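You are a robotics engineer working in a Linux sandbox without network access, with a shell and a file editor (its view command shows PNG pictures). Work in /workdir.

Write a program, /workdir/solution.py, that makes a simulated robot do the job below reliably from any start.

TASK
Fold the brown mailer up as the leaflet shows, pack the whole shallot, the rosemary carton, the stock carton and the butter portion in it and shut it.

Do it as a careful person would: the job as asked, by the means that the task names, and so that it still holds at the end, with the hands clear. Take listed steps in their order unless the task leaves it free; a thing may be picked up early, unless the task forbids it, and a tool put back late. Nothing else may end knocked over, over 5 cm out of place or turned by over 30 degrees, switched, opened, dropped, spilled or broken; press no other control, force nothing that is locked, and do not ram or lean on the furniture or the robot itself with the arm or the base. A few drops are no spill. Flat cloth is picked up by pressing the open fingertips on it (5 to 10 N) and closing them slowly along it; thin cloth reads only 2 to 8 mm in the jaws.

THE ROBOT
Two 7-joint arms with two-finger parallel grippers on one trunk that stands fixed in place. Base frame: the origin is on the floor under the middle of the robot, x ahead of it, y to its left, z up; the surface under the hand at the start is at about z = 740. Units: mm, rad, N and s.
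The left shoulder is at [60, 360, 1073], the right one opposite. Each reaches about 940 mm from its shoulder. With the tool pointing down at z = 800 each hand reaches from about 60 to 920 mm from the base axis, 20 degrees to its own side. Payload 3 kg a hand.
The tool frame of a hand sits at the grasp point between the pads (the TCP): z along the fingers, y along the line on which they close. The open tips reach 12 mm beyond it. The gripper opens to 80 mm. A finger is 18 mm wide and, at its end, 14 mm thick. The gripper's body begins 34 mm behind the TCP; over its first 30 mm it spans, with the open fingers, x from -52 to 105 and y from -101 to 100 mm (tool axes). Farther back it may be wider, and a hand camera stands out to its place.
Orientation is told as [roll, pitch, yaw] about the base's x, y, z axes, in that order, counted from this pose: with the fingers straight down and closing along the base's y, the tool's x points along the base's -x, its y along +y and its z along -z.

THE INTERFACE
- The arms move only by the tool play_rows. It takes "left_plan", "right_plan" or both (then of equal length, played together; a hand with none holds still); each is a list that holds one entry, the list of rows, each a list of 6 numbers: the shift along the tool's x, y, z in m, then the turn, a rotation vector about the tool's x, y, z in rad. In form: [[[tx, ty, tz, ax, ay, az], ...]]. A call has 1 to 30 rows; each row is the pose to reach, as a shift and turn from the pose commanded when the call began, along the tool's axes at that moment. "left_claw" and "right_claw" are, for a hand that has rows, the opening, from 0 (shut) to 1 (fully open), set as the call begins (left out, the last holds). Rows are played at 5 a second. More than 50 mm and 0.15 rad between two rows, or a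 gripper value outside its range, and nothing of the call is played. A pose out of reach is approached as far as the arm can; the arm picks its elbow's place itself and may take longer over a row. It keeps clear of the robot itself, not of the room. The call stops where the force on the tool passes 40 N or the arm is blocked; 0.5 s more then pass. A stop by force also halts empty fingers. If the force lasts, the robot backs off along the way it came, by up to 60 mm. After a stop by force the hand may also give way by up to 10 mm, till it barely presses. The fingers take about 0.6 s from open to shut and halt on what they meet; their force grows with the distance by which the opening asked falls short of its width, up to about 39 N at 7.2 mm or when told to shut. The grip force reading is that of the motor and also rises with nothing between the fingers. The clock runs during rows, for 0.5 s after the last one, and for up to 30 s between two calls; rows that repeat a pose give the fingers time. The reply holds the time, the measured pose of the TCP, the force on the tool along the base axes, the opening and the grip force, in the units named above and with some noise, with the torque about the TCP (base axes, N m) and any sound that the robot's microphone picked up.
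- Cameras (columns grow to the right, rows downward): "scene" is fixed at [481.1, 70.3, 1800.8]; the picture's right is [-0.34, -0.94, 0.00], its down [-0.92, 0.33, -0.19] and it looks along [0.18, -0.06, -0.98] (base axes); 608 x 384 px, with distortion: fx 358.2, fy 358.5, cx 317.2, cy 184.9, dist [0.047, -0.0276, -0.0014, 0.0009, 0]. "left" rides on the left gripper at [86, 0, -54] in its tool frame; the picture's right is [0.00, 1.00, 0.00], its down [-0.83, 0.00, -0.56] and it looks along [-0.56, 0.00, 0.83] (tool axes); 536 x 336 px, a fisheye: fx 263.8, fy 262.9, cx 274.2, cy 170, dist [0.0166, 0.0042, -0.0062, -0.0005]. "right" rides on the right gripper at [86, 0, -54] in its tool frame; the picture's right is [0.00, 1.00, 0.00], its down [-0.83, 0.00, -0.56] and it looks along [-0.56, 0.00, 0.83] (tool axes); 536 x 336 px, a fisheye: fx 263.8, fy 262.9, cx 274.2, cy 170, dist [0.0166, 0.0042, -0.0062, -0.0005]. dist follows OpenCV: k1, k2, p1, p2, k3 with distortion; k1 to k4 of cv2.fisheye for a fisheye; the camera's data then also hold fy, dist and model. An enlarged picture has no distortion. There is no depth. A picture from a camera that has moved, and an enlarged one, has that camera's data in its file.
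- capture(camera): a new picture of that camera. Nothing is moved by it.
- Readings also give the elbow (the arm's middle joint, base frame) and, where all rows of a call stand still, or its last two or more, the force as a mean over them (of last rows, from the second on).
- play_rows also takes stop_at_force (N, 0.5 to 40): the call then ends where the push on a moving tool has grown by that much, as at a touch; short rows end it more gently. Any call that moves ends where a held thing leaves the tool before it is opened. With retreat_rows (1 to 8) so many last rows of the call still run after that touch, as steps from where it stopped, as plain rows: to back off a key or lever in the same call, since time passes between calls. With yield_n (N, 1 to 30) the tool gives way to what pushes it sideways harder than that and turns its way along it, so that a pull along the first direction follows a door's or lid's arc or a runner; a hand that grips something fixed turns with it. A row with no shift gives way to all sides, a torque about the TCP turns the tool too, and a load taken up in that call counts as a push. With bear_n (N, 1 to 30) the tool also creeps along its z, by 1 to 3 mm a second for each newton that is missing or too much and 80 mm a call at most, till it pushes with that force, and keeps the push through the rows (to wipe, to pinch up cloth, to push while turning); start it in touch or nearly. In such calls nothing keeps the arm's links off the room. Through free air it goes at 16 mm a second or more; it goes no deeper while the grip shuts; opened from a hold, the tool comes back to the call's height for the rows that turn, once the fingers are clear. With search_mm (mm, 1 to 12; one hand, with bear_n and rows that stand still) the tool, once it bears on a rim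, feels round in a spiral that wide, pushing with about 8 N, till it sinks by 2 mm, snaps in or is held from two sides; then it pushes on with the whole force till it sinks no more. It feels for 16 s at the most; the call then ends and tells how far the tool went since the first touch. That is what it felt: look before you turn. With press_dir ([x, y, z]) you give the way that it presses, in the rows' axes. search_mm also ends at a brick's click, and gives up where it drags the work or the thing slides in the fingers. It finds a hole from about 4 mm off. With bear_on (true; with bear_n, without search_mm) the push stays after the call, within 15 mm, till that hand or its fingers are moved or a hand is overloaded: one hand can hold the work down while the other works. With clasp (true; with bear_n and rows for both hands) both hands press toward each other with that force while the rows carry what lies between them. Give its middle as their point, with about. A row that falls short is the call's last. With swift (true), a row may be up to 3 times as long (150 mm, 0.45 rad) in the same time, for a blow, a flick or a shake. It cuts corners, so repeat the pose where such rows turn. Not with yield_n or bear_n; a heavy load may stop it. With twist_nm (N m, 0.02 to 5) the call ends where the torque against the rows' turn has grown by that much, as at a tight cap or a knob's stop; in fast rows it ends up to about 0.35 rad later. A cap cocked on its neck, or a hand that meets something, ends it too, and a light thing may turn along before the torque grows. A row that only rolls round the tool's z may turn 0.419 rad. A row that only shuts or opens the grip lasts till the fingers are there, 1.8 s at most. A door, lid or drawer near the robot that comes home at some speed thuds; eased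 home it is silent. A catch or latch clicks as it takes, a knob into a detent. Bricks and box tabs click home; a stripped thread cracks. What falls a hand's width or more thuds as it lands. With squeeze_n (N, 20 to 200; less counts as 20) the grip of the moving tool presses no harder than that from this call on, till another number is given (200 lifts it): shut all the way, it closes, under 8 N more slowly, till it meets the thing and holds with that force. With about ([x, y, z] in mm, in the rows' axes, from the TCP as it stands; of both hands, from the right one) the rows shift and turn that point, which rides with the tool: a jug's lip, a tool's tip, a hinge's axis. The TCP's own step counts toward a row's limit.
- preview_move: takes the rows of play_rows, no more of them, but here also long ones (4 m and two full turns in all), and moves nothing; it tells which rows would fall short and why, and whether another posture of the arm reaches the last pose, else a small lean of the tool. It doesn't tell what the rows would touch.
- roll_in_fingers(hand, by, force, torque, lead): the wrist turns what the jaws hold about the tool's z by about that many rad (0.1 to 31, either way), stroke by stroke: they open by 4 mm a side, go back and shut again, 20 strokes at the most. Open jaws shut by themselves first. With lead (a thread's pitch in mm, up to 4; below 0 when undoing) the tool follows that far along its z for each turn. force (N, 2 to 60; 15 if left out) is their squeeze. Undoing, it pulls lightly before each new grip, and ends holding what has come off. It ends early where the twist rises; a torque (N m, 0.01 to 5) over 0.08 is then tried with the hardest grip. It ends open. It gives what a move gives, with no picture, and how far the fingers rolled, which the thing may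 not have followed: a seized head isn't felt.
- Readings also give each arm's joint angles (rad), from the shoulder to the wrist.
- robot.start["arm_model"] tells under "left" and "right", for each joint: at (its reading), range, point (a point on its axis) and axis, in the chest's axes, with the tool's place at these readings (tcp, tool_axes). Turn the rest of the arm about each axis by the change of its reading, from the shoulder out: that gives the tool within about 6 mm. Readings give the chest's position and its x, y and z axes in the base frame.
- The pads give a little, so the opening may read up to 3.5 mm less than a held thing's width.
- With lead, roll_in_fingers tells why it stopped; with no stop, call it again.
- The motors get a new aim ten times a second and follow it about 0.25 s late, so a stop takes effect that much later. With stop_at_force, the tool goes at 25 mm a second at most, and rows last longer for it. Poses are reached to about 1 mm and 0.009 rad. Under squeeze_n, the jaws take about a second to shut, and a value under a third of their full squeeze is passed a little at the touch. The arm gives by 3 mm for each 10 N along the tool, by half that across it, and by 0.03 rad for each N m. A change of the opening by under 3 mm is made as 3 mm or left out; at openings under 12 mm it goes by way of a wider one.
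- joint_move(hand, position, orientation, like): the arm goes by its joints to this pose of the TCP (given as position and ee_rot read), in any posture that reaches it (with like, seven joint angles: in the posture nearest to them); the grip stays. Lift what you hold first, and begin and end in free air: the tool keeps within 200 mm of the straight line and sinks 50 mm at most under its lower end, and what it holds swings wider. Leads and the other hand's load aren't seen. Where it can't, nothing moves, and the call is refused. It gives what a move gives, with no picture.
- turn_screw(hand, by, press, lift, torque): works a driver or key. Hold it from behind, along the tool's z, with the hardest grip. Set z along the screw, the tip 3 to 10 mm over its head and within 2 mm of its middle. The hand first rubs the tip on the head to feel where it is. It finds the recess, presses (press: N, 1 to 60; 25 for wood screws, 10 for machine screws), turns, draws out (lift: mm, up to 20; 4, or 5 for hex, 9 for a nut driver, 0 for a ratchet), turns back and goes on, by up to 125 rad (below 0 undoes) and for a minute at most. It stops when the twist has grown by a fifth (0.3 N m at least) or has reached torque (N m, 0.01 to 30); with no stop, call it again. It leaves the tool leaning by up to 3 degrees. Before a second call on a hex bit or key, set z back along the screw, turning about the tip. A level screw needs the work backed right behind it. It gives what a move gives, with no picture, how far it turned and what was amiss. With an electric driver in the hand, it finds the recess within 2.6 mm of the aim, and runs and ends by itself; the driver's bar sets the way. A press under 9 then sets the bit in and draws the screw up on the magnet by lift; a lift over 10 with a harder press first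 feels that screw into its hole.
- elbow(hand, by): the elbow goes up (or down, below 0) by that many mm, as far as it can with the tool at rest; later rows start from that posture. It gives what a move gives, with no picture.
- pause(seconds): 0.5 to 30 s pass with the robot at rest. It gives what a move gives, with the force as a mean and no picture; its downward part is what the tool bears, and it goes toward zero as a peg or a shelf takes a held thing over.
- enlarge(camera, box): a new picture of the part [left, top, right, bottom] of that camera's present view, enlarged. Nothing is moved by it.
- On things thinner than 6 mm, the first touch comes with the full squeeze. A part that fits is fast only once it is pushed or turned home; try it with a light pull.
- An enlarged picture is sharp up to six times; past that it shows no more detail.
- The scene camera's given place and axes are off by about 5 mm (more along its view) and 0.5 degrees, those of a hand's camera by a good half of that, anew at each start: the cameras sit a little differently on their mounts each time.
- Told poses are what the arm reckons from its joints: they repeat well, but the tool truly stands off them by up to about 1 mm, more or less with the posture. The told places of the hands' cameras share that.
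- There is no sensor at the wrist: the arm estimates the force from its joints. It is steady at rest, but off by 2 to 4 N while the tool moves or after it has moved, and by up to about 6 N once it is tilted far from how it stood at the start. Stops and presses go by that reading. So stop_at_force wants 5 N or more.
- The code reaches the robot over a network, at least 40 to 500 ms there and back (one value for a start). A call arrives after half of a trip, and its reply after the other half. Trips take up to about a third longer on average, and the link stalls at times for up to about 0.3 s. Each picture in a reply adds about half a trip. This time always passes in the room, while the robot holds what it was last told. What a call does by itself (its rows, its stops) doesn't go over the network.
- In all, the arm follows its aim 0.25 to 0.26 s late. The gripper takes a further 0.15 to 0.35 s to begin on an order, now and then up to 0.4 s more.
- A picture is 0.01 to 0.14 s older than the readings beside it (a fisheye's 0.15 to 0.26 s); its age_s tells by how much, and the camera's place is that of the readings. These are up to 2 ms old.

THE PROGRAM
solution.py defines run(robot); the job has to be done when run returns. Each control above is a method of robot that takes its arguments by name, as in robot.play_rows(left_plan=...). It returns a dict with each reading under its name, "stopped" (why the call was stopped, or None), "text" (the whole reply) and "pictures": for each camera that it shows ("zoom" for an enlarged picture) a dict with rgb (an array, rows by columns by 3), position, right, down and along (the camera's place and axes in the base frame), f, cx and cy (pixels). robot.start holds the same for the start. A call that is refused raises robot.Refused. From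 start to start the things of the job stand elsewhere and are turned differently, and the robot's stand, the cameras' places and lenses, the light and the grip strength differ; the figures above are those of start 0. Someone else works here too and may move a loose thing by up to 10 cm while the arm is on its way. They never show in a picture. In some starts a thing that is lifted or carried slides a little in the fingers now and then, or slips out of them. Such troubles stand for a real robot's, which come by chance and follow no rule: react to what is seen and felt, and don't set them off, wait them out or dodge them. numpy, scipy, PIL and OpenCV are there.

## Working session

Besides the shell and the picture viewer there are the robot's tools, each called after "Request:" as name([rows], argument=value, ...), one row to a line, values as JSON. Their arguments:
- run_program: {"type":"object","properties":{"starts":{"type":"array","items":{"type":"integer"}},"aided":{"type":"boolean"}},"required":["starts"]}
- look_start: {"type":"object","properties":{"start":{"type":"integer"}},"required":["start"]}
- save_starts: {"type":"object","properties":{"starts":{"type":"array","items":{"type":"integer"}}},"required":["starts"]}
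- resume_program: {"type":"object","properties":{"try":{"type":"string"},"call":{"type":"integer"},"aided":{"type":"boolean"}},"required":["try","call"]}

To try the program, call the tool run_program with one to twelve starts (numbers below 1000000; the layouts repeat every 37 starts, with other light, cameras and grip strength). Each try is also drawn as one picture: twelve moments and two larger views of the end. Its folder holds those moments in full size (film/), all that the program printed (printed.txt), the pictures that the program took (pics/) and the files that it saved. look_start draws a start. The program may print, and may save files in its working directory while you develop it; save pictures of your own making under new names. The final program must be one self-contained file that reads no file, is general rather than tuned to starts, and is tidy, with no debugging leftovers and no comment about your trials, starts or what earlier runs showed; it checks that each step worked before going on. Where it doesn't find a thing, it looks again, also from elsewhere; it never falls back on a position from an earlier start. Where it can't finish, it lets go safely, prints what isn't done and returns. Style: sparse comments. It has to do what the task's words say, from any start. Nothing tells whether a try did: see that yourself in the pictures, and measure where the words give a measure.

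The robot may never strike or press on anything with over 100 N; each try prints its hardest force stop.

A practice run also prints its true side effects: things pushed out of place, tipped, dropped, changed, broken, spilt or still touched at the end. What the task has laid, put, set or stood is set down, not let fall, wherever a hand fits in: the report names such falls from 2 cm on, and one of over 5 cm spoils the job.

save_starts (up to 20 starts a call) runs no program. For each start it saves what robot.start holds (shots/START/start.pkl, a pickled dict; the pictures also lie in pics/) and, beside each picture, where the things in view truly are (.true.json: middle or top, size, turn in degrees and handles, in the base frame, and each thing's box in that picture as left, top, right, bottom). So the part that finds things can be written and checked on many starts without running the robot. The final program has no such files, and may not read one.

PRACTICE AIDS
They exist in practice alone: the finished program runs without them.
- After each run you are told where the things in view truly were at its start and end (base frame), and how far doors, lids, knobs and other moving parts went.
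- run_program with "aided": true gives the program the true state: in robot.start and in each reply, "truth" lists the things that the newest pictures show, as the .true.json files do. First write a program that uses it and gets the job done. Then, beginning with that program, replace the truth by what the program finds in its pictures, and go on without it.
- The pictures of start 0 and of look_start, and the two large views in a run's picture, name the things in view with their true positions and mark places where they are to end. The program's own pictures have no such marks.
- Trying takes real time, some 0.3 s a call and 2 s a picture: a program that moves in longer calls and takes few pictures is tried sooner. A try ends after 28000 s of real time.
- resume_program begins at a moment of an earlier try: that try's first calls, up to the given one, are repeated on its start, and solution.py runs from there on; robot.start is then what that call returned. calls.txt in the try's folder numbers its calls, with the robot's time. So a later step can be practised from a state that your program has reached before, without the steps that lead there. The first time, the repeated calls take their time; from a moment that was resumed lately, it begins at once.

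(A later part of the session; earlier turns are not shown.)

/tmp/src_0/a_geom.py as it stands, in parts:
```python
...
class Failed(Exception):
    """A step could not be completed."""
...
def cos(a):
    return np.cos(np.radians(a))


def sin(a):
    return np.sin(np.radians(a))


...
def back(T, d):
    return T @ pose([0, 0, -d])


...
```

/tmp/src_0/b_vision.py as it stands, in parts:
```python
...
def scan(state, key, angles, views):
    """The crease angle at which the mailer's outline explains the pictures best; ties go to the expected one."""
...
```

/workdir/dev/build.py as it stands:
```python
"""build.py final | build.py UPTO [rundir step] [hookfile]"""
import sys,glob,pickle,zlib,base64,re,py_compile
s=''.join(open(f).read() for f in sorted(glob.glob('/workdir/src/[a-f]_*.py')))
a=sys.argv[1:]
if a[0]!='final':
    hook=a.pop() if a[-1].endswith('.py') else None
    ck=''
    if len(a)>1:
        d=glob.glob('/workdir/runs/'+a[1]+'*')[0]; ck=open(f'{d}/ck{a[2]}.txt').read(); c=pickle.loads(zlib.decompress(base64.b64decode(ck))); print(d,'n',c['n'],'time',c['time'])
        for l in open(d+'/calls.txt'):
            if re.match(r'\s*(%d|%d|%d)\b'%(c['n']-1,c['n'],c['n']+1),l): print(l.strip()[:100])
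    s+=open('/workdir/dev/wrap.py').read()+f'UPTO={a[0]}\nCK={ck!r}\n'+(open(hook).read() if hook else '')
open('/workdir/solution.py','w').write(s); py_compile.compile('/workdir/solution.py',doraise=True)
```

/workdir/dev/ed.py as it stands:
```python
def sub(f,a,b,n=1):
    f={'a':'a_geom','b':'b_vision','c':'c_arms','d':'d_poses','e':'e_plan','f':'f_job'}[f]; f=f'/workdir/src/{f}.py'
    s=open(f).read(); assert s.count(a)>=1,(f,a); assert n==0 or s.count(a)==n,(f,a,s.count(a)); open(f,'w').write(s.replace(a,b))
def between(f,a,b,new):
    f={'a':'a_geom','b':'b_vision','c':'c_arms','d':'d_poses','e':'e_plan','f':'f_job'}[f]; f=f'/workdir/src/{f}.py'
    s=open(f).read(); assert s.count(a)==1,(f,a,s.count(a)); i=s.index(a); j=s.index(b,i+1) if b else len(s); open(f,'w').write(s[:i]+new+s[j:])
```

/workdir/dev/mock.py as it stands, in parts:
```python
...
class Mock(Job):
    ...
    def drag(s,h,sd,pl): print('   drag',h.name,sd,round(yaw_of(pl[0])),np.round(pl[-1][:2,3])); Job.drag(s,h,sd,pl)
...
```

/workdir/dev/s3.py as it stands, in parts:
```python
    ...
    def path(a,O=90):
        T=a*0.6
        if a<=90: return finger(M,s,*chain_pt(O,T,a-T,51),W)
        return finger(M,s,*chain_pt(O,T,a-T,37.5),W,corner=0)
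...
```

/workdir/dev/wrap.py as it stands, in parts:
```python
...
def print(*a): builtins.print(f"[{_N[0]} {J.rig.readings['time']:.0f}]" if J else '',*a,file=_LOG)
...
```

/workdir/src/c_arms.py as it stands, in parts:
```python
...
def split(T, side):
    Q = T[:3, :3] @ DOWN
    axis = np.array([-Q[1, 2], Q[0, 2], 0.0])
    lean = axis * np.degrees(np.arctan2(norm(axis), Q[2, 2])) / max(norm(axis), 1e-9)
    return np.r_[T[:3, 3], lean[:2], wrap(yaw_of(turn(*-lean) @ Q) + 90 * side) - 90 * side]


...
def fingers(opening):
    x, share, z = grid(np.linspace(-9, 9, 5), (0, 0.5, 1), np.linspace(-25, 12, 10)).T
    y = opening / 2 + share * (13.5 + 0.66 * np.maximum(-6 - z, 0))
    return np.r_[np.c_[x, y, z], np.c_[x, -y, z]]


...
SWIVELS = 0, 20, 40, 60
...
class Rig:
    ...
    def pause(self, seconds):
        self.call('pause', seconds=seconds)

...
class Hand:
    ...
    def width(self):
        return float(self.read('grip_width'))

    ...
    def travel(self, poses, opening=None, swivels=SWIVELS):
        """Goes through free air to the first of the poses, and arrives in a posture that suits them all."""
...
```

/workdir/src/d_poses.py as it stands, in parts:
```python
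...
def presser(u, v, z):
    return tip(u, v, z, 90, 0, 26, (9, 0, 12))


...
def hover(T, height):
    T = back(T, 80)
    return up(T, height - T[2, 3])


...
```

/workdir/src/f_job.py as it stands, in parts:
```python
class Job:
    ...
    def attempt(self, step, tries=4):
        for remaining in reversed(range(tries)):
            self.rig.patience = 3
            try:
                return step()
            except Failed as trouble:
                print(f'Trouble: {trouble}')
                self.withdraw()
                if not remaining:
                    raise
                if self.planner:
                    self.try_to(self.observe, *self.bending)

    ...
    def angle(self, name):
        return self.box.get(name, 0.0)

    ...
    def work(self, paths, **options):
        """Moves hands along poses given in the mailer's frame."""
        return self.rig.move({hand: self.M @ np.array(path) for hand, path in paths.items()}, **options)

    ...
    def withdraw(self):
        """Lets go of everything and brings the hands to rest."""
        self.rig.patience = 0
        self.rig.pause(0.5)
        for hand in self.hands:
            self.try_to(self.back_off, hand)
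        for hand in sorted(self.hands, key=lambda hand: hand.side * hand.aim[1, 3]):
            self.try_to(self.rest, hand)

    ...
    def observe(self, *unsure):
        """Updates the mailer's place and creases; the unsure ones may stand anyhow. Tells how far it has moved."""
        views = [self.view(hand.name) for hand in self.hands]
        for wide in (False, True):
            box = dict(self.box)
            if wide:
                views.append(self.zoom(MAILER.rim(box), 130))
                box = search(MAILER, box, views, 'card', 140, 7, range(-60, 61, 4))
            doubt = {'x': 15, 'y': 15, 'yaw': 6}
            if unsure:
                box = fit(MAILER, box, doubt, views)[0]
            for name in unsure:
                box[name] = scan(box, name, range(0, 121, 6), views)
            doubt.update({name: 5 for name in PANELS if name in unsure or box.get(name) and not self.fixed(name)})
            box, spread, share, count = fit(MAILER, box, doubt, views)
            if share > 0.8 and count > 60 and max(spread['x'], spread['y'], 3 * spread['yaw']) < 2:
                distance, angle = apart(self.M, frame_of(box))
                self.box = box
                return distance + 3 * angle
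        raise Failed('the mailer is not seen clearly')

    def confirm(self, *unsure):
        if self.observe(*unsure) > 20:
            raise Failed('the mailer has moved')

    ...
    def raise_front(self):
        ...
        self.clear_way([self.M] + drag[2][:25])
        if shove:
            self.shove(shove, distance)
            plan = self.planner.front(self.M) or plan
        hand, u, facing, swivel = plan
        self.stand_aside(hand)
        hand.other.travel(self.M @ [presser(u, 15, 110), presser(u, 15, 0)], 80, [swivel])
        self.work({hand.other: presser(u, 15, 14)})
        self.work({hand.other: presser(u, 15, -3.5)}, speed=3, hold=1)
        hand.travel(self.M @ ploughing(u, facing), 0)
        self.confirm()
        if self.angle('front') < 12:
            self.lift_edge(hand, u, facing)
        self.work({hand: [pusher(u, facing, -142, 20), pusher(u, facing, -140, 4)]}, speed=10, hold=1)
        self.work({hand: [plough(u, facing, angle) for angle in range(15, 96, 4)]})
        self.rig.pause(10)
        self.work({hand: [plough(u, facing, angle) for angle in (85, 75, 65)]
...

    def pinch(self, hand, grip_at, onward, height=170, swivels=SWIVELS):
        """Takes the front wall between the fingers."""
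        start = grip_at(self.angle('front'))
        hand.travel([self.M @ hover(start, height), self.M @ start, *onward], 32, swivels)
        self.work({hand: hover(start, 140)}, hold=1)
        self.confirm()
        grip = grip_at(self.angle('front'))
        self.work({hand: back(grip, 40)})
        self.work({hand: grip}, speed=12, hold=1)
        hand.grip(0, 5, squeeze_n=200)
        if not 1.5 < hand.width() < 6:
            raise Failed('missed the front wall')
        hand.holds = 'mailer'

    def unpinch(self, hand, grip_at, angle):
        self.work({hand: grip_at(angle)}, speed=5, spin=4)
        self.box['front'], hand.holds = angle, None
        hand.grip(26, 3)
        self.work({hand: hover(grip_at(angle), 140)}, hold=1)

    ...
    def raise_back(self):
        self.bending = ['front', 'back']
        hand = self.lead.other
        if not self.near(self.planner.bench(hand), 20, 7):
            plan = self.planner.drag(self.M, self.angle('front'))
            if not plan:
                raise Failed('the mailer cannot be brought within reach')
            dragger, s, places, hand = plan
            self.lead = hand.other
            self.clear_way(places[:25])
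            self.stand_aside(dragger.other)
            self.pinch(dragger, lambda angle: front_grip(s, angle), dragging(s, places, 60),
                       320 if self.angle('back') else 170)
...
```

```bash
cd /workdir && cat src/b_vision.py
```

```text
# Vision. Colours are told relative to the table's: warmth is log(R / B), green and light likewise.

def ramp(x, lo, hi):
    return np.clip((x - lo) / (hi - lo), 0, 1)


COLOURS = {
    'table': lambda w, g, l: (w < 0.17) & (np.abs(g) < 0.1),
    'card': lambda w, g, l: (w > 0.55) & (w < 1.05) & (g > -0.035) & (g < 0.11),
    'shallot': lambda w, g, l: (w > 0.7) & (g < -0.035),
    'rosemary': lambda w, g, l: (w < 0.7) & (g > 0.13),
    'stock': lambda w, g, l: (w > 0.8) & (g > 0.15),
    'butter': lambda w, g, l: (w > 0.25) & (w < 0.55) & (np.abs(g - 0.02) < 0.06) & (l > -0.35)}


class Camera:
    """What is learnt about one camera: the error of its mount and the table's colour in it."""

    def __init__(self, name):
        self.name = name
        self.error = np.zeros(6)
        self.tint = None


class View:
    def __init__(self, camera, picture):
        self.camera, self.picture = camera, picture
        self.told = pose(picture['position'], np.c_[picture['right'], picture['down'], picture['along']])
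        self.rgb = cv2.GaussianBlur(picture['rgb'].astype(np.float32), (0, 0), 0.7) + 2
        r, g, b = np.log(self.rgb).transpose(2, 0, 1)
        colour = np.dstack([r - b, g - (r + b) / 2, (r + g + b) / 3])
        cloth = self.read(colour, grid(range(350, 760, 8), range(-480, 480, 8), [TABLE]))
        cloth = cloth[np.isfinite(cloth[:, 0]) & (cloth[:, 2] > 3.3)]
        if camera.tint is None:
            camera.tint = np.median(cloth[cloth[:, 0] <= np.percentile(cloth[:, 0], 45)], 0)
        plain = cloth[np.abs(cloth[:, 0] - camera.tint[0]) < 0.1, 2]
        light = np.median(plain) if len(plain) > 50 else camera.tint[2]
        self.colour = (colour - [*camera.tint[:2], light]).transpose(2, 0, 1)
        self.bright = colour[..., 2] > 2.7
        self.masks = {}

    def place(self, error=None):
        error = self.camera.error if error is None else error
        return self.told @ pose(error[:3], turn(*error[3:]))

    def project(self, points, error=None):
        c = self.picture
        x, y, z = np.moveaxis(moved(inv(self.place(error)), points), -1, 0)
        if c.get('model') == 'fisheye':
            r = np.hypot(x, y) + 1e-9
            angle = np.minimum(np.arctan2(r, z), 1.6)
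            scale = angle * np.polyval(np.r_[c['dist'][::-1], 1], angle ** 2) / r
            u, v = x * scale, y * scale
        else:
            u, v = x / np.maximum(z, 1), y / np.maximum(z, 1)
            if c.get('dist') is not None:
                k1, k2, p1, p2, k3 = c['dist']
                r2 = np.minimum(u * u + v * v, 2)
                scale = np.polyval([k3, k2, k1, 1], r2)
                u, v = (u * scale + 2 * p1 * u * v + p2 * (r2 + 2 * u * u),
                        v * scale + 2 * p2 * u * v + p1 * (r2 + 2 * v * v))
        return np.stack([c['f'] * u + c['cx'], c.get('fy', c['f']) * v + c['cy']], -1)

    def read(self, image, points):
        return pixels(image, self.project(points))

    def mask(self, *kinds):
        if kinds not in self.masks:
            shown = np.any([COLOURS[kind](*self.colour) for kind in kinds], 0) & self.bright
            self.masks[kinds] = shown.astype(np.float32)
        return self.masks[kinds]

    def solid(self, kind):
        """The mask without specks and lettering."""
        return closed(cv2.morphologyEx(self.mask(kind), cv2.MORPH_OPEN, np.ones((3, 3))))

    def shows(self, points, *kinds):
        return self.read(self.mask(*kinds), points) > 0.5


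def pixels(image, uv):
    """Interpolated image values; NaN outside the picture."""
    flat = np.clip(uv.reshape(-1, 2), -9, 9999).astype(np.float32)
    padded = np.r_[flat, np.zeros((-len(flat) % 1024 or 1024, 2), np.float32)].reshape(-1, 1024, 2)
    values = cv2.remap(image.astype(np.float32, copy=False), padded, None, cv2.INTER_LINEAR, borderValue=[np.nan] * 4)
    return values.reshape(-1, *image.shape[2:])[:len(flat)].reshape(*uv.shape[:-1], *image.shape[2:])


def silhouette(shape, view, uv):
    cover = np.zeros(view.rgb.shape[:2], np.uint8)
    corners = np.round(np.clip(uv, -3000, 3000) * 8).astype(np.int32)
    for span in shape.spans:
        for mix in (0, 0.5, 1):
            outline = corners[0, span] + np.round(mix * (corners[1, span] - corners[0, span])).astype(np.int32)
            cv2.fillPoly(cover, [outline], 1, shift=3)
    return cover


def find_edges(shape, state, view, kind, reach):
    """Pairs outline points of the shape with the nearest step from its colour to the ground's."""
    rim = shape.rim(state)
    uv = view.project(rim)
    middle = uv.mean(0)
    normal = (middle[shape.next] - middle[shape.prior])[:, ::-1] * [1, -1]
    normal /= norm(normal, axis=1, keepdims=True) + 1e-9
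    for span in shape.spans:
        normal[span] *= np.sign(((middle[span] - middle[span].mean(0)) * normal[span]).sum(1, keepdims=True))
    level = ((uv[1] - uv[0]) * normal).sum(1) > 0
    outer = np.where(level[:, None], uv[1], uv[0])
    cover = silhouette(shape, view, uv)
    index = np.flatnonzero((pixels(cover, outer + 3 * normal) < 0.1) & (pixels(cover, outer + 6 * normal) < 0.1))
    if not len(index):
        return index, np.zeros(0), np.zeros((0, 2)), np.zeros((0, 2)), 0
    outer, normal, level = outer[index], normal[index], level[index].astype(int)
    per_mm = view.picture['f'] / norm(rim[0, index] - view.told[:3, 3], axis=1)
    limit = np.maximum(2.0, reach * per_mm)
    t = np.arange(-np.ceil(limit.max()) - 5, np.ceil(limit.max()) + 5.1, 0.5)
    line = outer[:, None] + t[:, None] * normal[:, None]
    own = view.mask(kind) if kind == 'card' else closed(view.mask(kind))
    ground = view.mask('table') if kind == 'card' else view.mask('table', 'card') * (1 - own)
    inside, outside = np.nan_to_num(pixels(own, line)), np.nan_to_num(pixels(ground, line))
    before = np.mean([np.roll(inside, k, 1) for k in (3, 5, 7)], 0)
    after = np.mean([np.roll(outside, -k, 1) for k in (4, 6, 8)], 0)
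    step = (before > 0.6) & (after > 0.6) & (np.abs(t) <= limit[:, None])
    step &= np.roll(outside, -2, 1) + np.roll(inside, 1, 1) > 0.5
    nearest = np.where(step, np.abs(t), 1e9).argmin(1)
    found = step[np.arange(len(index)), nearest]
    wrong = (inside[:, (t > 2) & (t < 5)].mean(1) > 0.7) | (outside[:, (t < -2) & (t > -5)].mean(1) > 0.7)
    window = np.clip(nearest[:, None] + np.arange(-9, 10), 0, len(t) - 1)
    around = np.take_along_axis(line, window[..., None], 1)
    if kind == 'card':
        rgb = np.nan_to_num(pixels(view.rgb, around))
        excess = rgb[..., 0] - np.exp(view.camera.tint[0]) * rgb[..., 2]
        low, high = excess[:, -3:].mean(1, keepdims=True), excess[:, :3].mean(1, keepdims=True)
        share = np.clip((excess - low) / np.maximum(high - low, 1), 0, 1)
    else:
        share = (np.take_along_axis(inside, window, 1) + 1 - np.take_along_axis(outside, window, 1)) / 2
    offset = t[nearest] - 4.75 + 0.5 * share.sum(1)
    seen = outer + offset[:, None] * normal
    return index[found], level[found], normal[found], seen[found], int((wrong & ~found).sum())


def closed(mask):
    return cv2.morphologyEx(mask, cv2.MORPH_CLOSE, cv2.getStructuringElement(cv2.MORPH_ELLIPSE, (9, 9)))


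def fit(shape, state, doubt, views, kind='card', reaches=(25, 15, 8, 4, 2.5), calibrate=False):
    """Fits the entries of the state named in doubt (their prior spreads) to the outlines seen.

    Returns the new state, the spread left in each entry, and the share and number of outline points that agree.
    """
    keys = list(doubt)
    cameras = list({view.camera.name: view.camera for view in views}.values()) if calibrate else []
    spread = np.array([doubt[key] for key in keys], float)
    for camera in cameras:
        spread = np.r_[spread, np.repeat([3, 0.3], 3) * (1.7 if camera.name == 'scene' else 1)]
    start = np.r_[[state.get(key, 0.0) for key in keys], np.zeros(6 * len(cameras))]
    x = np.concatenate([start[:len(keys)]] + [camera.error for camera in cameras])

    def state_of(values):
        return {**state, **dict(zip(keys, values))}

    for reach in reaches:
        pairs = [find_edges(shape, state_of(x), view, kind, reach) for view in views]
        rims = [shape.rim(state_of(x))] + [shape.rim(state_of(x + 0.1 * e)) for e in np.eye(len(x))[:len(keys)]]
        rows, misses, weights = [], [], []
        for view, (index, level, normal, seen, _) in zip(views, pairs):
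            def miss(rim, error=None):
                return ((view.project(rim[level, index], error) - seen) * normal).sum(1) * mm
            if len(index):
                mm = norm(rims[0][0, index] - view.told[:3, 3], axis=1) / view.picture['f']
                now = miss(rims[0])
                J = np.zeros((len(index), len(x)))
                J[:, :len(keys)] = np.array([miss(rim) - now for rim in rims[1:]]).T / 0.1
                if calibrate:
                    k = len(keys) + 6 * cameras.index(view.camera)
                    J[:, k:k + 6] = np.array([miss(rims[0], view.camera.error + 0.02 * e) - now
                                              for e in np.eye(6)]).T / 0.02
                rows.append(J)
                misses.append(now)
                weights.append(0.25 / (0.5 + (0.6 * mm) ** 2))
        if not rows:
            return state, dict(doubt), 0.0, 0
        J, now, weight = np.concatenate(rows), np.concatenate(misses), np.concatenate(weights)
        change = np.zeros(len(x))
        for _ in range(4):
            w = weight / (1 + ((now + J @ change) / (0.35 * reach)) ** 2)
            H = J.T @ (w[:, None] * J) + np.diag(spread ** -2.0)
            change = -np.linalg.solve(H, J.T @ (w * now) + (x - start) / spread ** 2)
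        x = x + change
        for k, camera in enumerate(cameras):
            camera.error = x[len(keys) + 6 * k:][:6]
    agree = len(now)
    return state_of(x), dict(zip(keys, np.sqrt(np.diag(inv(H))))), agree / (agree + sum(p[4] for p in pairs)), agree


def search(shape, state, views, kind, radius, step, yaws):
    """The place near the given one where the shape covers the most of its colour and the least table."""
    body = moved(inv(frame_of(state)), shape.face(state))
    body = body[::max(1, len(body) // 150)]
    span = np.arange(-radius - norm(body, axis=1).max() - 2 * step, radius + norm(body, axis=1).max() + 2 * step, step)
    shifts = grid(*[np.arange(-(radius // step), radius // step + 1)] * 2).astype(int)
    heights, layer = np.unique(np.round(body[:, 2] / 12) * 12 + shape.thickness / 2, return_inverse=True)
    cells = grid(heights + TABLE, span + state['x'], span + state['y'])[:, [1, 2, 0]]
    votes = sum(np.nan_to_num(view.read(view.mask(kind) - view.mask('table'), cells)) for view in views)
    votes = votes.reshape(len(heights), len(span), len(span))
    best = -np.inf, state
    for yaw in state['yaw'] + np.asarray(yaws):
        cell = np.round((body @ turn(z=yaw).T - span[0])[:, :2] / step).astype(int)
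        score = votes[layer, cell[:, 0] + shifts[:, :1], cell[:, 1] + shifts[:, 1:]].sum(1)
        score -= 1e-3 * norm(shifts, axis=1)
        dx, dy = shifts[score.argmax()] * step
        if score.max() > best[0]:
            best = score.max(), {**state, 'x': state['x'] + dx, 'y': state['y'] + dy, 'yaw': yaw}
    return best[1]


def scan(state, key, angles, views):
    """The crease angle at which the mailer's outline explains the pictures best; ties go to the expected one."""
    scores = np.zeros(len(angles))
    for k, angle in enumerate(angles):
        rim = MAILER.rim({**state, key: angle})
        for view in views:
            mm = norm(rim.mean((0, 1)) - view.told[:3, 3]) / view.picture['f']
            cover = silhouette(MAILER, view, view.project(rim)) > 0
            scores[k] += (view.mask('card')[cover].sum() - view.mask('table')[cover].sum()) * mm ** 2
    return angles[np.argmax(scores - 4 * np.abs(np.asarray(angles) - state.get(key, 0)))]


def find_item(name, views, x=550, y=0, radius=700):
    """The best-fitting place of a grocery, lying on its face or on its side, or None."""
    length, width, height = GOODS[name]
    xs, ys = (np.arange(max(lo, c - radius), min(hi, c + radius), 4.0) for c, lo, hi in ((x, 130, 960), (y, -720, 720)))
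    cells = grid(xs, ys, [TABLE + 0.7 * height])
    layers = np.array([view.read(view.solid(name), cells).reshape(len(xs), len(ys)) for view in views])
    agreement = np.nansum(layers, 0) / (np.isfinite(layers).sum(0) + 1)
    spots = []
    for layer in layers:
        _, _, stats, centres = cv2.connectedComponentsWithStats((layer > 0.5).astype(np.uint8))
        for area, (j, i) in zip(stats[1:, 4] * 16 / (length * width), centres[1:].astype(int)):
            if 0.3 < area < 2.6:
                spots.append((abs(np.log(area / 1.1)) - 2 * agreement[i, j], np.array([xs[i], ys[j]])))
    found, tried = [], []
    for _, spot in sorted(spots, key=lambda entry: entry[0]):
        if len(tried) < 8 and all(norm(spot - other) > 25 for other in tried):
            tried.append(spot)
            for size in [(length, width, height)] + [(length, height, width)] * (name != 'shallot'):
                found.append(fit_item(name, size, views, *spot))
    best = max(found, key=lambda item: item['score'], default=None)
    return best if best and best['score'] > 0.3 else None


def fit_item(name, size, views, x, y, rise=0):
    length, width, height = size
    state = {'x': x, 'y': y, 'yaw': 0.0, 'size': size, 'rise': rise}
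    if name == 'shallot':
        shape = Shape([[(25 * cos(a), 16.5 * sin(a)) for a in range(0, 360, 15)]], 10, 3)
        state['rise'] += 10.5
    else:
        shape = Shape([rectangle(-length / 2, length / 2, -width / 2, width / 2)], height, 4)
    state = search(shape, state, views, name, 21, 3, range(0, 180, 8))
    state, _, share, count = fit(shape, state, {'x': 10, 'y': 10, 'yaw': 15}, views, name, (10, 6, 4, 3))
    face = shape.face(state)
    seen = [(np.nan_to_num(view.read(view.mask(name), face)).mean(), len(find_edges(shape, state, view, name, 3)[0]))
            for view in views]
    filled = sum(fill * n for fill, n in seen) / max(count, 1)
    return {**state, 'score': share ** 2 * ramp(filled, 0.2, 0.55) * min(1, count / (0.55 * len(shape.next)))}


class Room:
    """A map of the table: where it is bare, and how high the things on it stand."""
    CELL = 6.0

    def __init__(self, views, mailer, items):
        self.xs, self.ys = np.arange(100, 1100, self.CELL), np.arange(-760, 760, self.CELL)
        cells = grid(self.xs, self.ys, [TABLE])
        open_to = [np.maximum(view.mask('table') * (view.colour[2] > -0.9),
                              cv2.dilate(silhouette(MAILER, view, view.project(MAILER.rim(mailer))), np.ones((5, 5))))
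                   for view in views]
        hidden, self.height = np.ones(len(cells), bool), np.zeros(len(cells))
        for z in range(0, 130, 16):
            for view, image in zip(views, open_to):
                hidden[hidden] = ~(view.read(image, cells[hidden] + [0, 0, z]) > 0.7)
            self.height[hidden] = z + 16
        self.height = self.height.reshape(len(self.xs), len(self.ys))
        for item in items:
            self.height[self.draw([footprint(item, 12)])] = 0
        taken = cv2.morphologyEx((self.height > 0).astype(np.uint8), cv2.MORPH_OPEN, np.ones((2, 2)))
        middle = np.abs(self.ys) < 400
        edge = np.median(self.xs[(taken[:, middle] == 0).argmax(0)])
        self.bare = (taken == 0) & (self.xs > edge + 12)[:, None]
        self.height[(taken == 0) | (self.xs < edge + 24)[:, None]] = 0
        # Leaflets are wide and lean back.
        far = ((self.height > 0) & (self.xs > edge + 420)[:, None]).astype(np.uint8)
        blobs = cv2.connectedComponents(far)[1]
        behind = np.isin(blobs, blobs[cv2.morphologyEx(far, cv2.MORPH_OPEN, np.ones((15, 25))) > 0])
        self.height[behind] = (20 + 1.4 * self.CELL * np.cumsum(behind, 0))[behind]
        self.depth = self.xs[behind[:, np.abs(self.ys) < 260].any(1)].min(initial=self.xs[-1])

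    def cells(self, points):
        index = np.round((np.asarray(points)[:, :2] - [self.xs[0], self.ys[0]]) / self.CELL).astype(int)
        return np.clip(index, 0, [len(self.xs) - 1, len(self.ys) - 1])

    def draw(self, outlines):
        image = np.zeros((len(self.xs), len(self.ys)), np.uint8)
        for outline in outlines:
            cv2.fillConvexPoly(image, self.cells(outline)[:, ::-1].astype(np.int32), 1)
        return image > 0

    def relief(self, items=()):
        height = self.height.copy()
        for item in items:
            height[self.draw([footprint(item)])] = item['size'][2] + 4
        return cv2.dilate(height, np.ones((3, 3)))

    def clashes(self, relief, points):
        height = relief[tuple(self.cells(points).T)]
        return int(((height > 0) & (points[:, 2] - TABLE < height + 4)).sum())


def footprint(item, margin=0):
    a, b = item['size'][0] / 2 + margin, item['size'][1] / 2 + margin
    return moved(frame_of(item), [(u, v, 0) for u, v in rectangle(-a, a, -b, b)])
```

```bash
cd /workdir && ls runs | tail -8; cut -c1-200 runs/086_start4/log.txt | tail -45
```

```text
084_start4
085_start30
086_start15
086_start25
086_start27
086_start28
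086_start29
086_start4
[0 0] == 0 find the mailer and the groceries
[11 11]    ok cpu6 real26 (421 -80 283) err(-0.3 0.3 -0.0) 
[11 11] == 1 raise the front wall
[13 25]   item stock (351 -477 61) w34 sc1.00 err(0.0 -0.4 0)
[16 34] Trouble: missed the stock
[24 44]   obs clear_way:1359<raise_front:1475 sh1.00 n493 sp0.3 (422 -80 283) err(-0.0 0.9 -0.1) front=1
[26 48]   item stock (371 -407 63) w34 sc1.00 err(0.9 -0.5 -1)
[28 49]   item stock (370 -408 63) w34 sc1.00 err(0.4 -0.7 -1)
[39 74]   item rosemary (580 260 64) w45 sc1.00 err(0.8 1.2 -0)
[50 97]   item shallot (298 250 96) w34 sc1.00 err(1.4 -1.7 -3)
[72 141]   obs confirm:1272<raise_front:1485 sh0.97 n148 sp0.7 (422 -82 283) err(1.3 0.4 0.0) front=0/0
[85 176]   obs check:1277<raise_front:1494 sh0.99 n194 sp0.4 (422 -82 283) err(0.7 -2.0 -0.0) front=55/54
[94 193]    ok cpu10 real227 (422 -82 283) err(0.7 -1.9 -0.1) front=55
[94 193] == 2 raise the back wall
[101 207]   obs confirm:1272<pinch:1528 sh0.97 n396 sp0.6 (424 -80 283) err(-0.8 0.6 0.1) front=55/54
[113 234]   obs raise_back:1572 sh1.00 n341 sp0.6 (479 119 -180) err(-0.2 -0.1 -0.1) front=54/54
[125 253]   obs confirm:1272<pinch:1528 sh1.00 n371 sp0.4 (481 120 -180) err(-1.5 -0.7 -0.2) front=54/54
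[132 261]   obs confirm:1272<raise_back:1587 sh1.00 n311 sp0.5 (480 122 -180) err(-0.9 -1.5 -0.1) front=55/55
[141 305]   ! swing:1579<raise_back:1597 stops so far: 1, the hardest at 40 N / stopped in row 20 (left hand): the force on the tool passed its limit at 40 N (the readings are from after the 
[141 305] Trouble: stopped in row 20 (left hand): the force on the tool passed its limit at 40 N (the readings are from after the stop); the commanded pose is now the measured one
[152 319]   obs 1954 sh1.00 n377 sp0.4 (480 112 -179) err(-0.1 -0.4 -0.2) front=40/38 back=67
[156 325]   obs confirm:1272<pinch:1528 sh1.00 n253 sp0.5 (481 113 -180) err(-0.9 -1.5 -0.3) front=39/38 back=66/66
[157 327]   ! pinch:1530<raise_back:1580 stops so far: 2, the hardest at 40 N / stopped in row 2 (left hand): the force on the tool passed its limit at 40 N (the readings are from after the s
[157 327] Trouble: stopped in row 2 (left hand): the force on the tool passed its limit at 40 N (the readings are from after the stop); the commanded pose is now the measured one
[169 340]   obs 1954 sh1.00 n364 sp0.5 (480 112 -179) err(-0.3 0.1 -0.2) front=39/38 back=67
[173 346]   obs confirm:1272<pinch:1528 sh0.91 n250 sp0.5 (481 113 -180) err(-1.2 -1.4 -0.3) front=39/38 back=66
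[175 348]   ! pinch:1531<raise_back:1580 stops so far: 3, the hardest at 40 N / stopped in row 4 (left hand): the force on the tool passed its limit at 40 N (the readings are from after the s
[176 351]   ! pinch:1531<raise_back:1580 stops so far: 4, the hardest at 42 N / stopped in row 11 (left hand): the force on the tool passed its limit at 42 N (the readings are from after the 
[181 358]   ! swing:1579<raise_back:1598 stops so far: 5, the hardest at 59 N / stopped in row 2 (left hand): the force on the tool passed its limit at 59 N (the readings are from after the s
[183 364]   ! swing:1579<raise_back:1598 stops so far: 6, the hardest at 59 N / stopped in row 20 (left hand): the force on the tool passed its limit at 40 N (the readings are from after the 
[183 364] Trouble: stopped in row 20 (left hand): the force on the tool passed its limit at 40 N (the readings are from after the stop); the commanded pose is now the measured one
[195 379]   obs 1954 sh0.98 n301 sp0.5 (463 82 -177) err(-0.7 -0.5 -0.4) front=120/59 back=66
[204 400]   obs confirm:1272<pinch:1528 sh0.74 n306 sp0.4 (463 82 -177) err(-1.0 -0.5 -0.2) front=120/59 back=66/66
[204 400] Trouble: the mailer is not seen clearly
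[213 416] Trouble: the mailer is not seen clearly
[213 416] NOT DONE raise the back wall
```

```bash
cd /workdir && python3 - <<'E'
import sys; sys.path.insert(0,'dev')
from ed import *
sub('f',"""                print(f'Trouble: {trouble}')
                self.withdraw()""","""                print(f'Trouble: {trouble}')
                self.rig.patience = 0
                self.withdraw()""")
sub('f',"""        self.rig.patience = 0
        self.rig.pause(0.5)""","""        self.rig.pause(0.5)""")
sub('f',"scan(box, name, range(0, 121, 6), views)","scan(box, name, range(0, 79 if name in ('front', 'back') else 103, 6), views)")
between('f',"    def pinch(self","    def unpinch",'''    def slope(self):
        """The angle at which the front wall is gripped: any lower, the hand would meet the table."""
        return max(self.angle('front'), 53)

    def pinch(self, hand, grip_at, onward, height=170, swivels=SWIVELS):
        """Takes the front wall between the fingers."""
        start = grip_at(self.slope())
        hand.travel([self.M @ hover(start, height), self.M @ start, *onward], 32, swivels)
        self.work({hand: hover(start, 140)}, hold=1)
        self.confirm()
        grip = grip_at(self.slope())
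        self.work({hand: back(grip, 40)}, opening=32 + 2.2 * (self.slope() - self.angle('front')))
        self.work({hand: grip}, speed=12, hold=1)
        hand.grip(0, 5, squeeze_n=200)
        if not 1.5 < hand.width() < 6:
            raise Failed('missed the front wall')
        hand.holds, self.box['front'] = 'mailer', self.slope()

''')
sub('f',"self.planner.drag(self.M, self.angle('front'))","self.planner.drag(self.M, self.slope())")
E
cut -c1-200 runs/086_start27/log.txt | head -30; grep -n "lift_edge" runs/086_start27/trace.jsonl | cut -c1-5 | tr '\n' ' '
```

```text
[0 0] == 0 find the mailer and the groceries
[11 12]   item shallot (720 160 42) w34 sc1.00 err(2.3 2.4 2)
[11 12]    ok cpu6 real32 (537 -21 259) err(-0.1 -0.0 -0.1) 
[11 12] == 1 raise the front wall
[13 34]   item stock (566 -346 30) w34 sc1.00 err(0.1 0.1 -0)
[16 43] Trouble: missed the stock
[24 55]   obs clear_way:1359<raise_front:1475 sh1.00 n483 sp0.3 (538 -20 258) err(-1.0 0.6 -0.3) front=2
[26 58]   item stock (474 -311 27) w34 sc0.72 err(0.6 0.4 0)
[28 60]   item stock (473 -311 27) w34 sc1.00 err(0.1 0.3 0)
[39 83]   item butter (390 -274 157) w38 sc1.00 err(-0.3 0.2 -0)
[50 109]   item shallot (719 161 40) w34 sc1.00 err(1.4 2.9 -0)
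[60 130]   item rosemary (446 304 85) w45 sc1.00 err(1.5 0.8 -0)
[82 176]   obs confirm:1272<raise_front:1485 sh0.97 n161 sp0.8 (537 -21 259) err(0.6 0.2 0.1) front=-0/0
[95 214]   obs check:1277<raise_front:1494 sh0.96 n234 sp0.4 (540 -22 259) err(0.1 0.3 0.0) front=-0/0
[95 214] Trouble: the crease front stands at -0 degrees
[106 233]   obs 1954 sh1.00 n491 sp0.4 (541 -22 258) err(-0.2 1.1 -0.4) front=4
[116 267]   obs confirm:1272<raise_front:1485 sh0.97 n156 sp0.9 (541 -21 259) err(0.1 0.2 0.2) front=-0/0
[129 305]   obs check:1277<raise_front:1494 sh0.98 n197 sp0.4 (543 -21 258) err(-0.1 -0.2 0.0) front=53/52
[138 323]    ok cpu30 real416 (543 -21 258) err(-0.4 -0.5 0.0) front=53
[138 323] == 2 raise the back wall
[149 348]   obs confirm:1272<pinch:1528 sh1.00 n382 sp0.7 (542 -20 259) err(-1.3 -1.4 0.2) front=53/52
[161 378]   obs raise_back:1572 sh0.99 n215 sp1.0 (478 121 -181) err(-0.2 -0.7 -0.2) front=53/52
[172 398]   obs confirm:1272<pinch:1528 sh1.00 n281 sp0.6 (479 121 -181) err(-1.2 -1.4 -0.2) front=52/52
[182 412]   obs confirm:1272<raise_back:1587 sh0.96 n259 sp0.6 (478 122 -181) err(-0.2 -0.7 0.0) front=55/55
[202 488]   obs check:1277<raise_back:1602 sh0.97 n260 sp0.7 (477 127 -181) err(-1.0 -5.7 -0.2) front=77/74 back=61/64
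[202 488]    ok cpu10 real726 (477 127 -181) err(-1.0 -5.7 -0.2) front=77/74 back=61/64
83:{" 84:{" 85:{" 86:{" 87:{" 88:{" 117:{ 118:{ 119:{ 120:{ 121:{ 122:{ 
```

```bash
cd /workdir && cat dev/tv.py | head -40; python3 dev/tv.py 086 27 82 94 b front | cut -c1-230; python3 dev/tv.py 086 27 116 124 b front | cut -c1-230
```

```text
"""tv.py run start a b hand(l/r/b) [angle keys,...]"""
import sys,json,glob,numpy as np
r,st,a,b,h=sys.argv[1:6]; keys=sys.argv[6].split(',') if len(sys.argv)>6 else []
for l in open(glob.glob(f'/workdir/runs/{r}*_start{st}/trace.jsonl')[0]):
    d=json.loads(l)
    if not int(a)<=d['n']<=int(b) or d['c'] in('capture','enlarge'): continue
    B=d['box']; x,y,w=(d['tm'] or [B['x'],B['y'],B['yaw']])[:3]; c,s=np.cos(np.radians(w)),np.sin(np.radians(w)); R=np.array([[c,s,0],[-s,c,0],[0,0,1]])
    o=[]
    for H in {'l':['left'],'r':['right'],'b':['left','right']}[h]:
        p=R@(np.array(d[H+'_position'])-[x,y,740]); F=R@d[H+'_wrist_force']; o.append('(%.1f %.1f %.1f) F(%.0f %.0f %.0f) w%.1f'%(*p,*F,d[H+'_grip_width']))
    print(d['n'],'%.0f'%d['time'],d['c'][0]+d['c'][1],d['at'].split('<')[0].split(':')[-1],*o,*[f"{k}={d['ta'][k]:.0f}" for k in keys if k in d['ta']],*(['z%.0f'%d['tm'][3]] if d['tm'] and abs(d['tm'][3]-741.5)>1 else []),'click' if 'click' in d['note'] else '','STOP' if 'stopped' in d['note'] else '')
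83 179 pl 1499 (-36.5 -152.9 19.9) F(1 2 2) w0.0 (-39.2 12.9 17.5) F(2 -4 16) w79.4 front=0  
84 181 pl 1500 (-37.0 -152.9 15.2) F(0 1 2) w0.0 (-39.2 12.9 17.5) F(1 -4 16) w79.4 front=0  
85 182 pl 1502 (-37.5 -150.8 11.8) F(1 1 2) w0.0 (-39.2 13.0 17.5) F(1 -5 16) w79.4 front=0  
86 184 pl 1503 (-36.8 -144.9 12.1) F(1 -4 2) w0.0 (-39.3 12.9 17.3) F(1 -3 15) w79.6 front=0  
87 189 pl 1506 (-37.0 -128.8 51.9) F(0 1 1) w0.0 (-39.3 12.4 17.2) F(2 1 15) w79.6 front=0  
88 191 pl 1507 (-37.2 -167.0 56.8) F(0 1 1) w0.0 (-39.3 12.4 17.2) F(3 1 15) w79.6 front=0  
89 193 pl 1488 (-37.5 -156.7 16.1) F(0 2 0) w0.0 (-39.3 12.4 17.2) F(2 1 15) w79.6 front=0  
90 198 pl 1489 (-37.6 -84.7 55.9) F(-0 1 1) w0.0 (-39.3 12.3 17.2) F(2 1 14) w79.6 front=0  
91 209 pa 1490 (-37.5 -84.9 56.1) F(-0 1 2) w0.0 (-39.4 12.3 17.2) F(2 1 15) w79.6 front=0  
92 212 pl 1491 (-37.0 -146.8 122.1) F(-0 1 2) w0.0 (-39.4 12.2 17.2) F(3 1 15) w79.6 front=0  
93 214 pl 1493 (-37.5 -146.0 121.9) F(0 1 2) w0.0 (-37.8 54.6 144.8) F(0 -0 1) w79.6 front=0  
117 270 pl 1499 (-37.3 -152.7 19.4) F(1 1 0) w0.0 (-38.0 13.9 17.3) F(1 -2 17) w79.4 front=0  
118 272 pl 1500 (-37.0 -152.3 15.0) F(1 2 1) w0.0 (-38.0 13.9 17.3) F(1 -2 16) w79.4 front=0  
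119 274 pl 1502 (-36.8 -150.3 12.6) F(1 1 1) w0.0 (-38.0 13.9 17.3) F(1 -1 16) w79.4 front=0  
120 276 pl 1503 (-37.3 -144.4 11.9) F(1 -5 2) w0.0 (-38.2 14.1 17.3) F(1 -1 15) w79.4 front=0  
121 281 pl 1506 (-37.2 -131.5 50.8) F(1 -6 1) w0.0 (-38.2 13.4 17.4) F(0 4 13) w79.6 front=37  
122 282 pl 1507 (-38.1 -166.1 57.5) F(2 1 2) w0.0 (-38.2 13.4 17.4) F(-0 4 13) w79.6 front=13  
123 284 pl 1488 (-37.0 -156.8 16.0) F(-0 1 2) w0.0 (-38.2 13.4 17.4) F(0 3 14) w79.6 front=13  
124 289 pl 1489 (-37.3 -87.1 57.5) F(-1 -4 2) w0.0 (-38.3 13.3 17.4) F(1 3 13) w79.6 front=91  
```

```bash
cd /workdir && grep -l "== 1 raise" runs/0[6-8]*/log.txt | wc -l; grep -c "crease front stands" runs/0[6-8]*/log.txt | grep -v ":0"; python3 - <<'E'
import json,glob,numpy as np
for f in sorted(glob.glob('/workdir/runs/0[7-8]*/trace.jsonl')):
    L=[json.loads(l) for l in open(f)]
    idx=[i for i,d in enumerate(L) if 'lift_edge' in d['at'].split('<')[0]]
    groups=[]
    for i in idx:
        if groups and i-groups[-1][-1]==1: groups[-1].append(i)
        else: groups.append([i])
    for g in groups:
        d=L[g[-2]]; B=d['box']; x,y,w=(d['tm'] or [B['x'],B['y'],B['yaw']])[:3]; c,s=np.cos(np.radians(w)),np.sin(np.radians(w)); R=np.array([[c,s,0],[-s,c,0],[0,0,1]])
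        H='left' if d['left_grip_width']<5 else 'right'; O='left' if H=='right' else 'right'
        e=L[g[-3]]; z=L[g[0]-1]
        mv=None if not(z['tm'] and L[g[-1]]['tm']) else (R[:2,:2]@(np.array(L[g[-1]]['tm'][:2])-z['tm'][:2])).round(1)
        print(f.split('/')[3],len(g),'feelF',(R@e[H+'_wrist_force']).round(),'z%.1f'%(e[H+'_position'][2]-752),'endF',(R@d[H+'_wrist_force']).round(),'press',(R@z[O+'_wrist_force']).round(),d['ta'].get('front'),L[g[-1]]['ta'].get('front'),mv)
E
```

```text
24
runs/074_start31/log.txt:1
runs/086_start27/log.txt:1Traceback (most recent call last):
  File "<stdin>", line 4, in <module>
KeyError: 'at'
```

```bash
cd /workdir && python3 - <<'E'
import json,glob,numpy as np
for f in sorted(glob.glob('/workdir/runs/0[6-8]*/trace.jsonl')):
    L=[json.loads(l) for l in open(f)]
    if not L or 'at' not in L[0]: continue
    idx=[i for i,d in enumerate(L) if 'lift_edge' in d['at'].split('<')[0]]
    groups=[]
    for i in idx:
        if groups and i-groups[-1][-1]==1: groups[-1].append(i)
        else: groups.append([i])
    for g in groups:
        d=L[g[-2]]; B=d['box']; x,y,w=(d['tm'] or [B['x'],B['y'],B['yaw']])[:3]; c,s=np.cos(np.radians(w)),np.sin(np.radians(w)); R=np.array([[c,s,0],[-s,c,0],[0,0,1]])
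        H='left' if d['left_grip_width']<5 else 'right'; O='left' if H=='right' else 'right'
        e=L[g[-3]]; z=L[g[0]-1]
        mv=None if not(z['tm'] and L[g[-1]]['tm']) else (R[:2,:2]@(np.array(L[g[-1]]['tm'][:2])-z['tm'][:2])).round(1)
        print(f.split('/')[3],len(g),'feelF',(R@e[H+'_wrist_force']).round(),'z%.1f'%(e[H+'_position'][2]-752),'endF',(R@d[H+'_wrist_force']).round(),'press',(R@z[O+'_wrist_force']).round(),d['ta'].get('front'),L[g[-1]]['ta'].get('front'),mv)
E
```

```text
Traceback (most recent call last):
  File "<stdin>", line 13, in <module>
IndexError: list index out of range
```

```bash
cd /workdir && cat > dev/le.py <<'E'
import json,glob,numpy as np,sys
for f in sorted(glob.glob('/workdir/runs/'+sys.argv[1]+'*/trace.jsonl')):
    L=[json.loads(l) for l in open(f)]
    if not L or 'at' not in L[0]: continue
    idx=[i for i,d in enumerate(L) if 'lift_edge' in d['at'].split('<')[0]]
    groups=[]
    for i in idx:
        if groups and i-groups[-1][-1]==1: groups[-1].append(i)
        else: groups.append([i])
    for g in groups:
        if len(g)<5: continue
        d=L[g[-2]]; B=d['box']; x,y,w=(d['tm'] or [B['x'],B['y'],B['yaw']])[:3]; c,s=np.cos(np.radians(w)),np.sin(np.radians(w)); R=np.array([[c,s,0],[-s,c,0],[0,0,1]])
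        H='left' if d['left_grip_width']<5 else 'right'; O='left' if H=='right' else 'right'
        e=L[g[-3]]; z=L[g[0]-1]
        mv=None if not(z['tm'] and L[g[-1]]['tm']) else (R[:2,:2]@(np.array(L[g[-1]]['tm'][:2])-z['tm'][:2])).round(1)
        print(f.split('/')[3],len(g),'feelF',(R@e[H+'_wrist_force']).round(),'z%.1f'%(e[H+'_position'][2]-752),'endF',(R@d[H+'_wrist_force']).round(),'press',(R@z[O+'_wrist_force']).round(),d['ta'].get('front'),L[g[-1]]['ta'].get('front'),mv)
E
python3 dev/le.py '0[6-8]'
```

```text
074_start14 5 feelF [ 1. -1. -0.] z0.7 endF [  1. -10.   2.] press [-7. -0. 28.] 0.0 0.9 [0.3 1.7]
074_start14 6 feelF [  2. -11.   2.] z1.3 endF [  1. -10.   0.] press [-8. -2. 31.] 39.4 14.4 [0.6 0.8]
074_start31 9 feelF [ 3. -6. -1.] z1.2 endF [ 0. -0. -2.] press [-5. -1. 28.] 9.1 9.1 [0.5 0.5]
074_start31 9 feelF [ 2. -3.  0.] z1.4 endF [ 1. -5. -4.] press [-4. -0. 28.] 43.4 17.5 [ 0.4 -0.1]
074_start5 6 feelF [ 1. -5.  0.] z0.8 endF [-1. -6.  0.] press [ 6. -1. 23.] 39.0 14.6 [-0.6  0.5]
081_start31 6 feelF [-1. -7. -0.] z0.8 endF [-1. -8. -1.] press [-3. -0. 18.] 39.5 14.7 [1.2 1.1]
082_start10 6 feelF [-1. -7.  2.] z0.5 endF [-1. -6.  1.] press [ 3. -1. 20.] 38.8 14.2 [-0.8  2.5]
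082_start23 6 feelF [-0. -7.  5.] z1.3 endF [ 0. -9.  1.] press [ 4.  2. 18.] 37.8 13.5 [-0.3  3.2]
082_start30 6 feelF [ -0. -10.   0.] z2.2 endF [-1. -8. -1.] press [-2.  2. 16.] 39.8 14.9 [0.4 0.7]
084_start16 6 feelF [-2. -6. -0.] z1.2 endF [-1. -8. -0.] press [-1.  0. 18.] 39.2 14.4 [-0.1  0.4]
084_start17 6 feelF [-2. -5. -2.] z0.5 endF [-1. -7.  0.] press [ 2.  4. 16.] 39.3 14.8 [-0.3  0.9]
084_start18 7 feelF [ 1. -8. -0.] z0.2 endF [ 2. -7. -2.] press [-2. -2. 18.] 36.4 12.8 [-0.   3.7]
084_start23 6 feelF [ 0. -9.  5.] z1.1 endF [ 1. -7.  1.] press [ 3.  4. 18.] 38.5 13.9 [-0.5  2.9]
086_start15 6 feelF [-3. -7.  1.] z0.7 endF [-1. -8.  1.] press [-5. -3. 19.] 37.4 13.4 [-0.   2.7]
086_start25 6 feelF [ 1. -6.  1.] z0.7 endF [ 1. -1.  1.] press [-4. -2. 15.] 5.2 5.2 [0.5 3.1]
086_start27 6 feelF [ 1. -4.  2.] z0.1 endF [0. 1. 1.] press [ 2. -5. 16.] 0.0 0.0 [0.1 3.1]
086_start27 6 feelF [ 1. -5.  2.] z-0.1 endF [ 1. -6.  1.] press [ 2. -2. 16.] 37.1 13.3 [0.3 2.8]
086_start28 6 feelF [-1. -5. -0.] z0.7 endF [-2. -6. -3.] press [ 4. -1. 14.] 37.1 13.3 [0.1 3.8]
086_start29 6 feelF [-0. -6.  2.] z1.3 endF [-2. -7. -2.] press [-1.  1. 13.] 38.8 14.1 [-0.1  0.9]
086_start4 6 feelF [-0. -6.  3.] z1.6 endF [ 1. -8. -2.] press [-6. -4. 19.] 37.8 13.6 [0.8 2.7]
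```

```bash
cd /workdir && python3 - <<'E'
import sys; sys.path.insert(0,'dev')
from ed import *
sub('f',"presser(u, 15, -3.5)","presser(u, 15, -4.8)")
E
python3 dev/build.py 15 && timeout 500 python3 dev/mock.py 14 99 2>&1 | tail -5
```

```text
Traceback (most recent call last):
  File "/workdir/dev/mock.py", line 110, in <module>
    for i in eval(sys.argv[1]): mock(i,int(sys.argv[2]),len(sys.argv)>3)
             ~~~~^^^^^^^^^^^^^
TypeError: 'int' object is not iterable
```

```bash
cd /workdir && timeout 500 python3 dev/mock.py [14] 99 2>&1 | tail -5 | cut -c1-200
```

```text
   drag left -1 0 [485.   0.]
   fold in a front ear t=527 n=181 sw=32 pics=41 {'slack': (5, 'lq4@rest:72<let_go:541')}
   roll and lock a side wall t=671 n=237 sw=37 pics=49 {'slack': (4, 'rq4@rest:72<let_go:541'), 'hand': (34, '@raise_side:610<fold_side:571')}
   roll and lock a side wall t=763 n=275 sw=39 pics=57 {'hand': (24, '@fold_side:585')}
   pack the rosemary t=852 n=317 sw=44 pics=63 {'slack': (-10, 'lq1@put_in:311<pack:273')}
```

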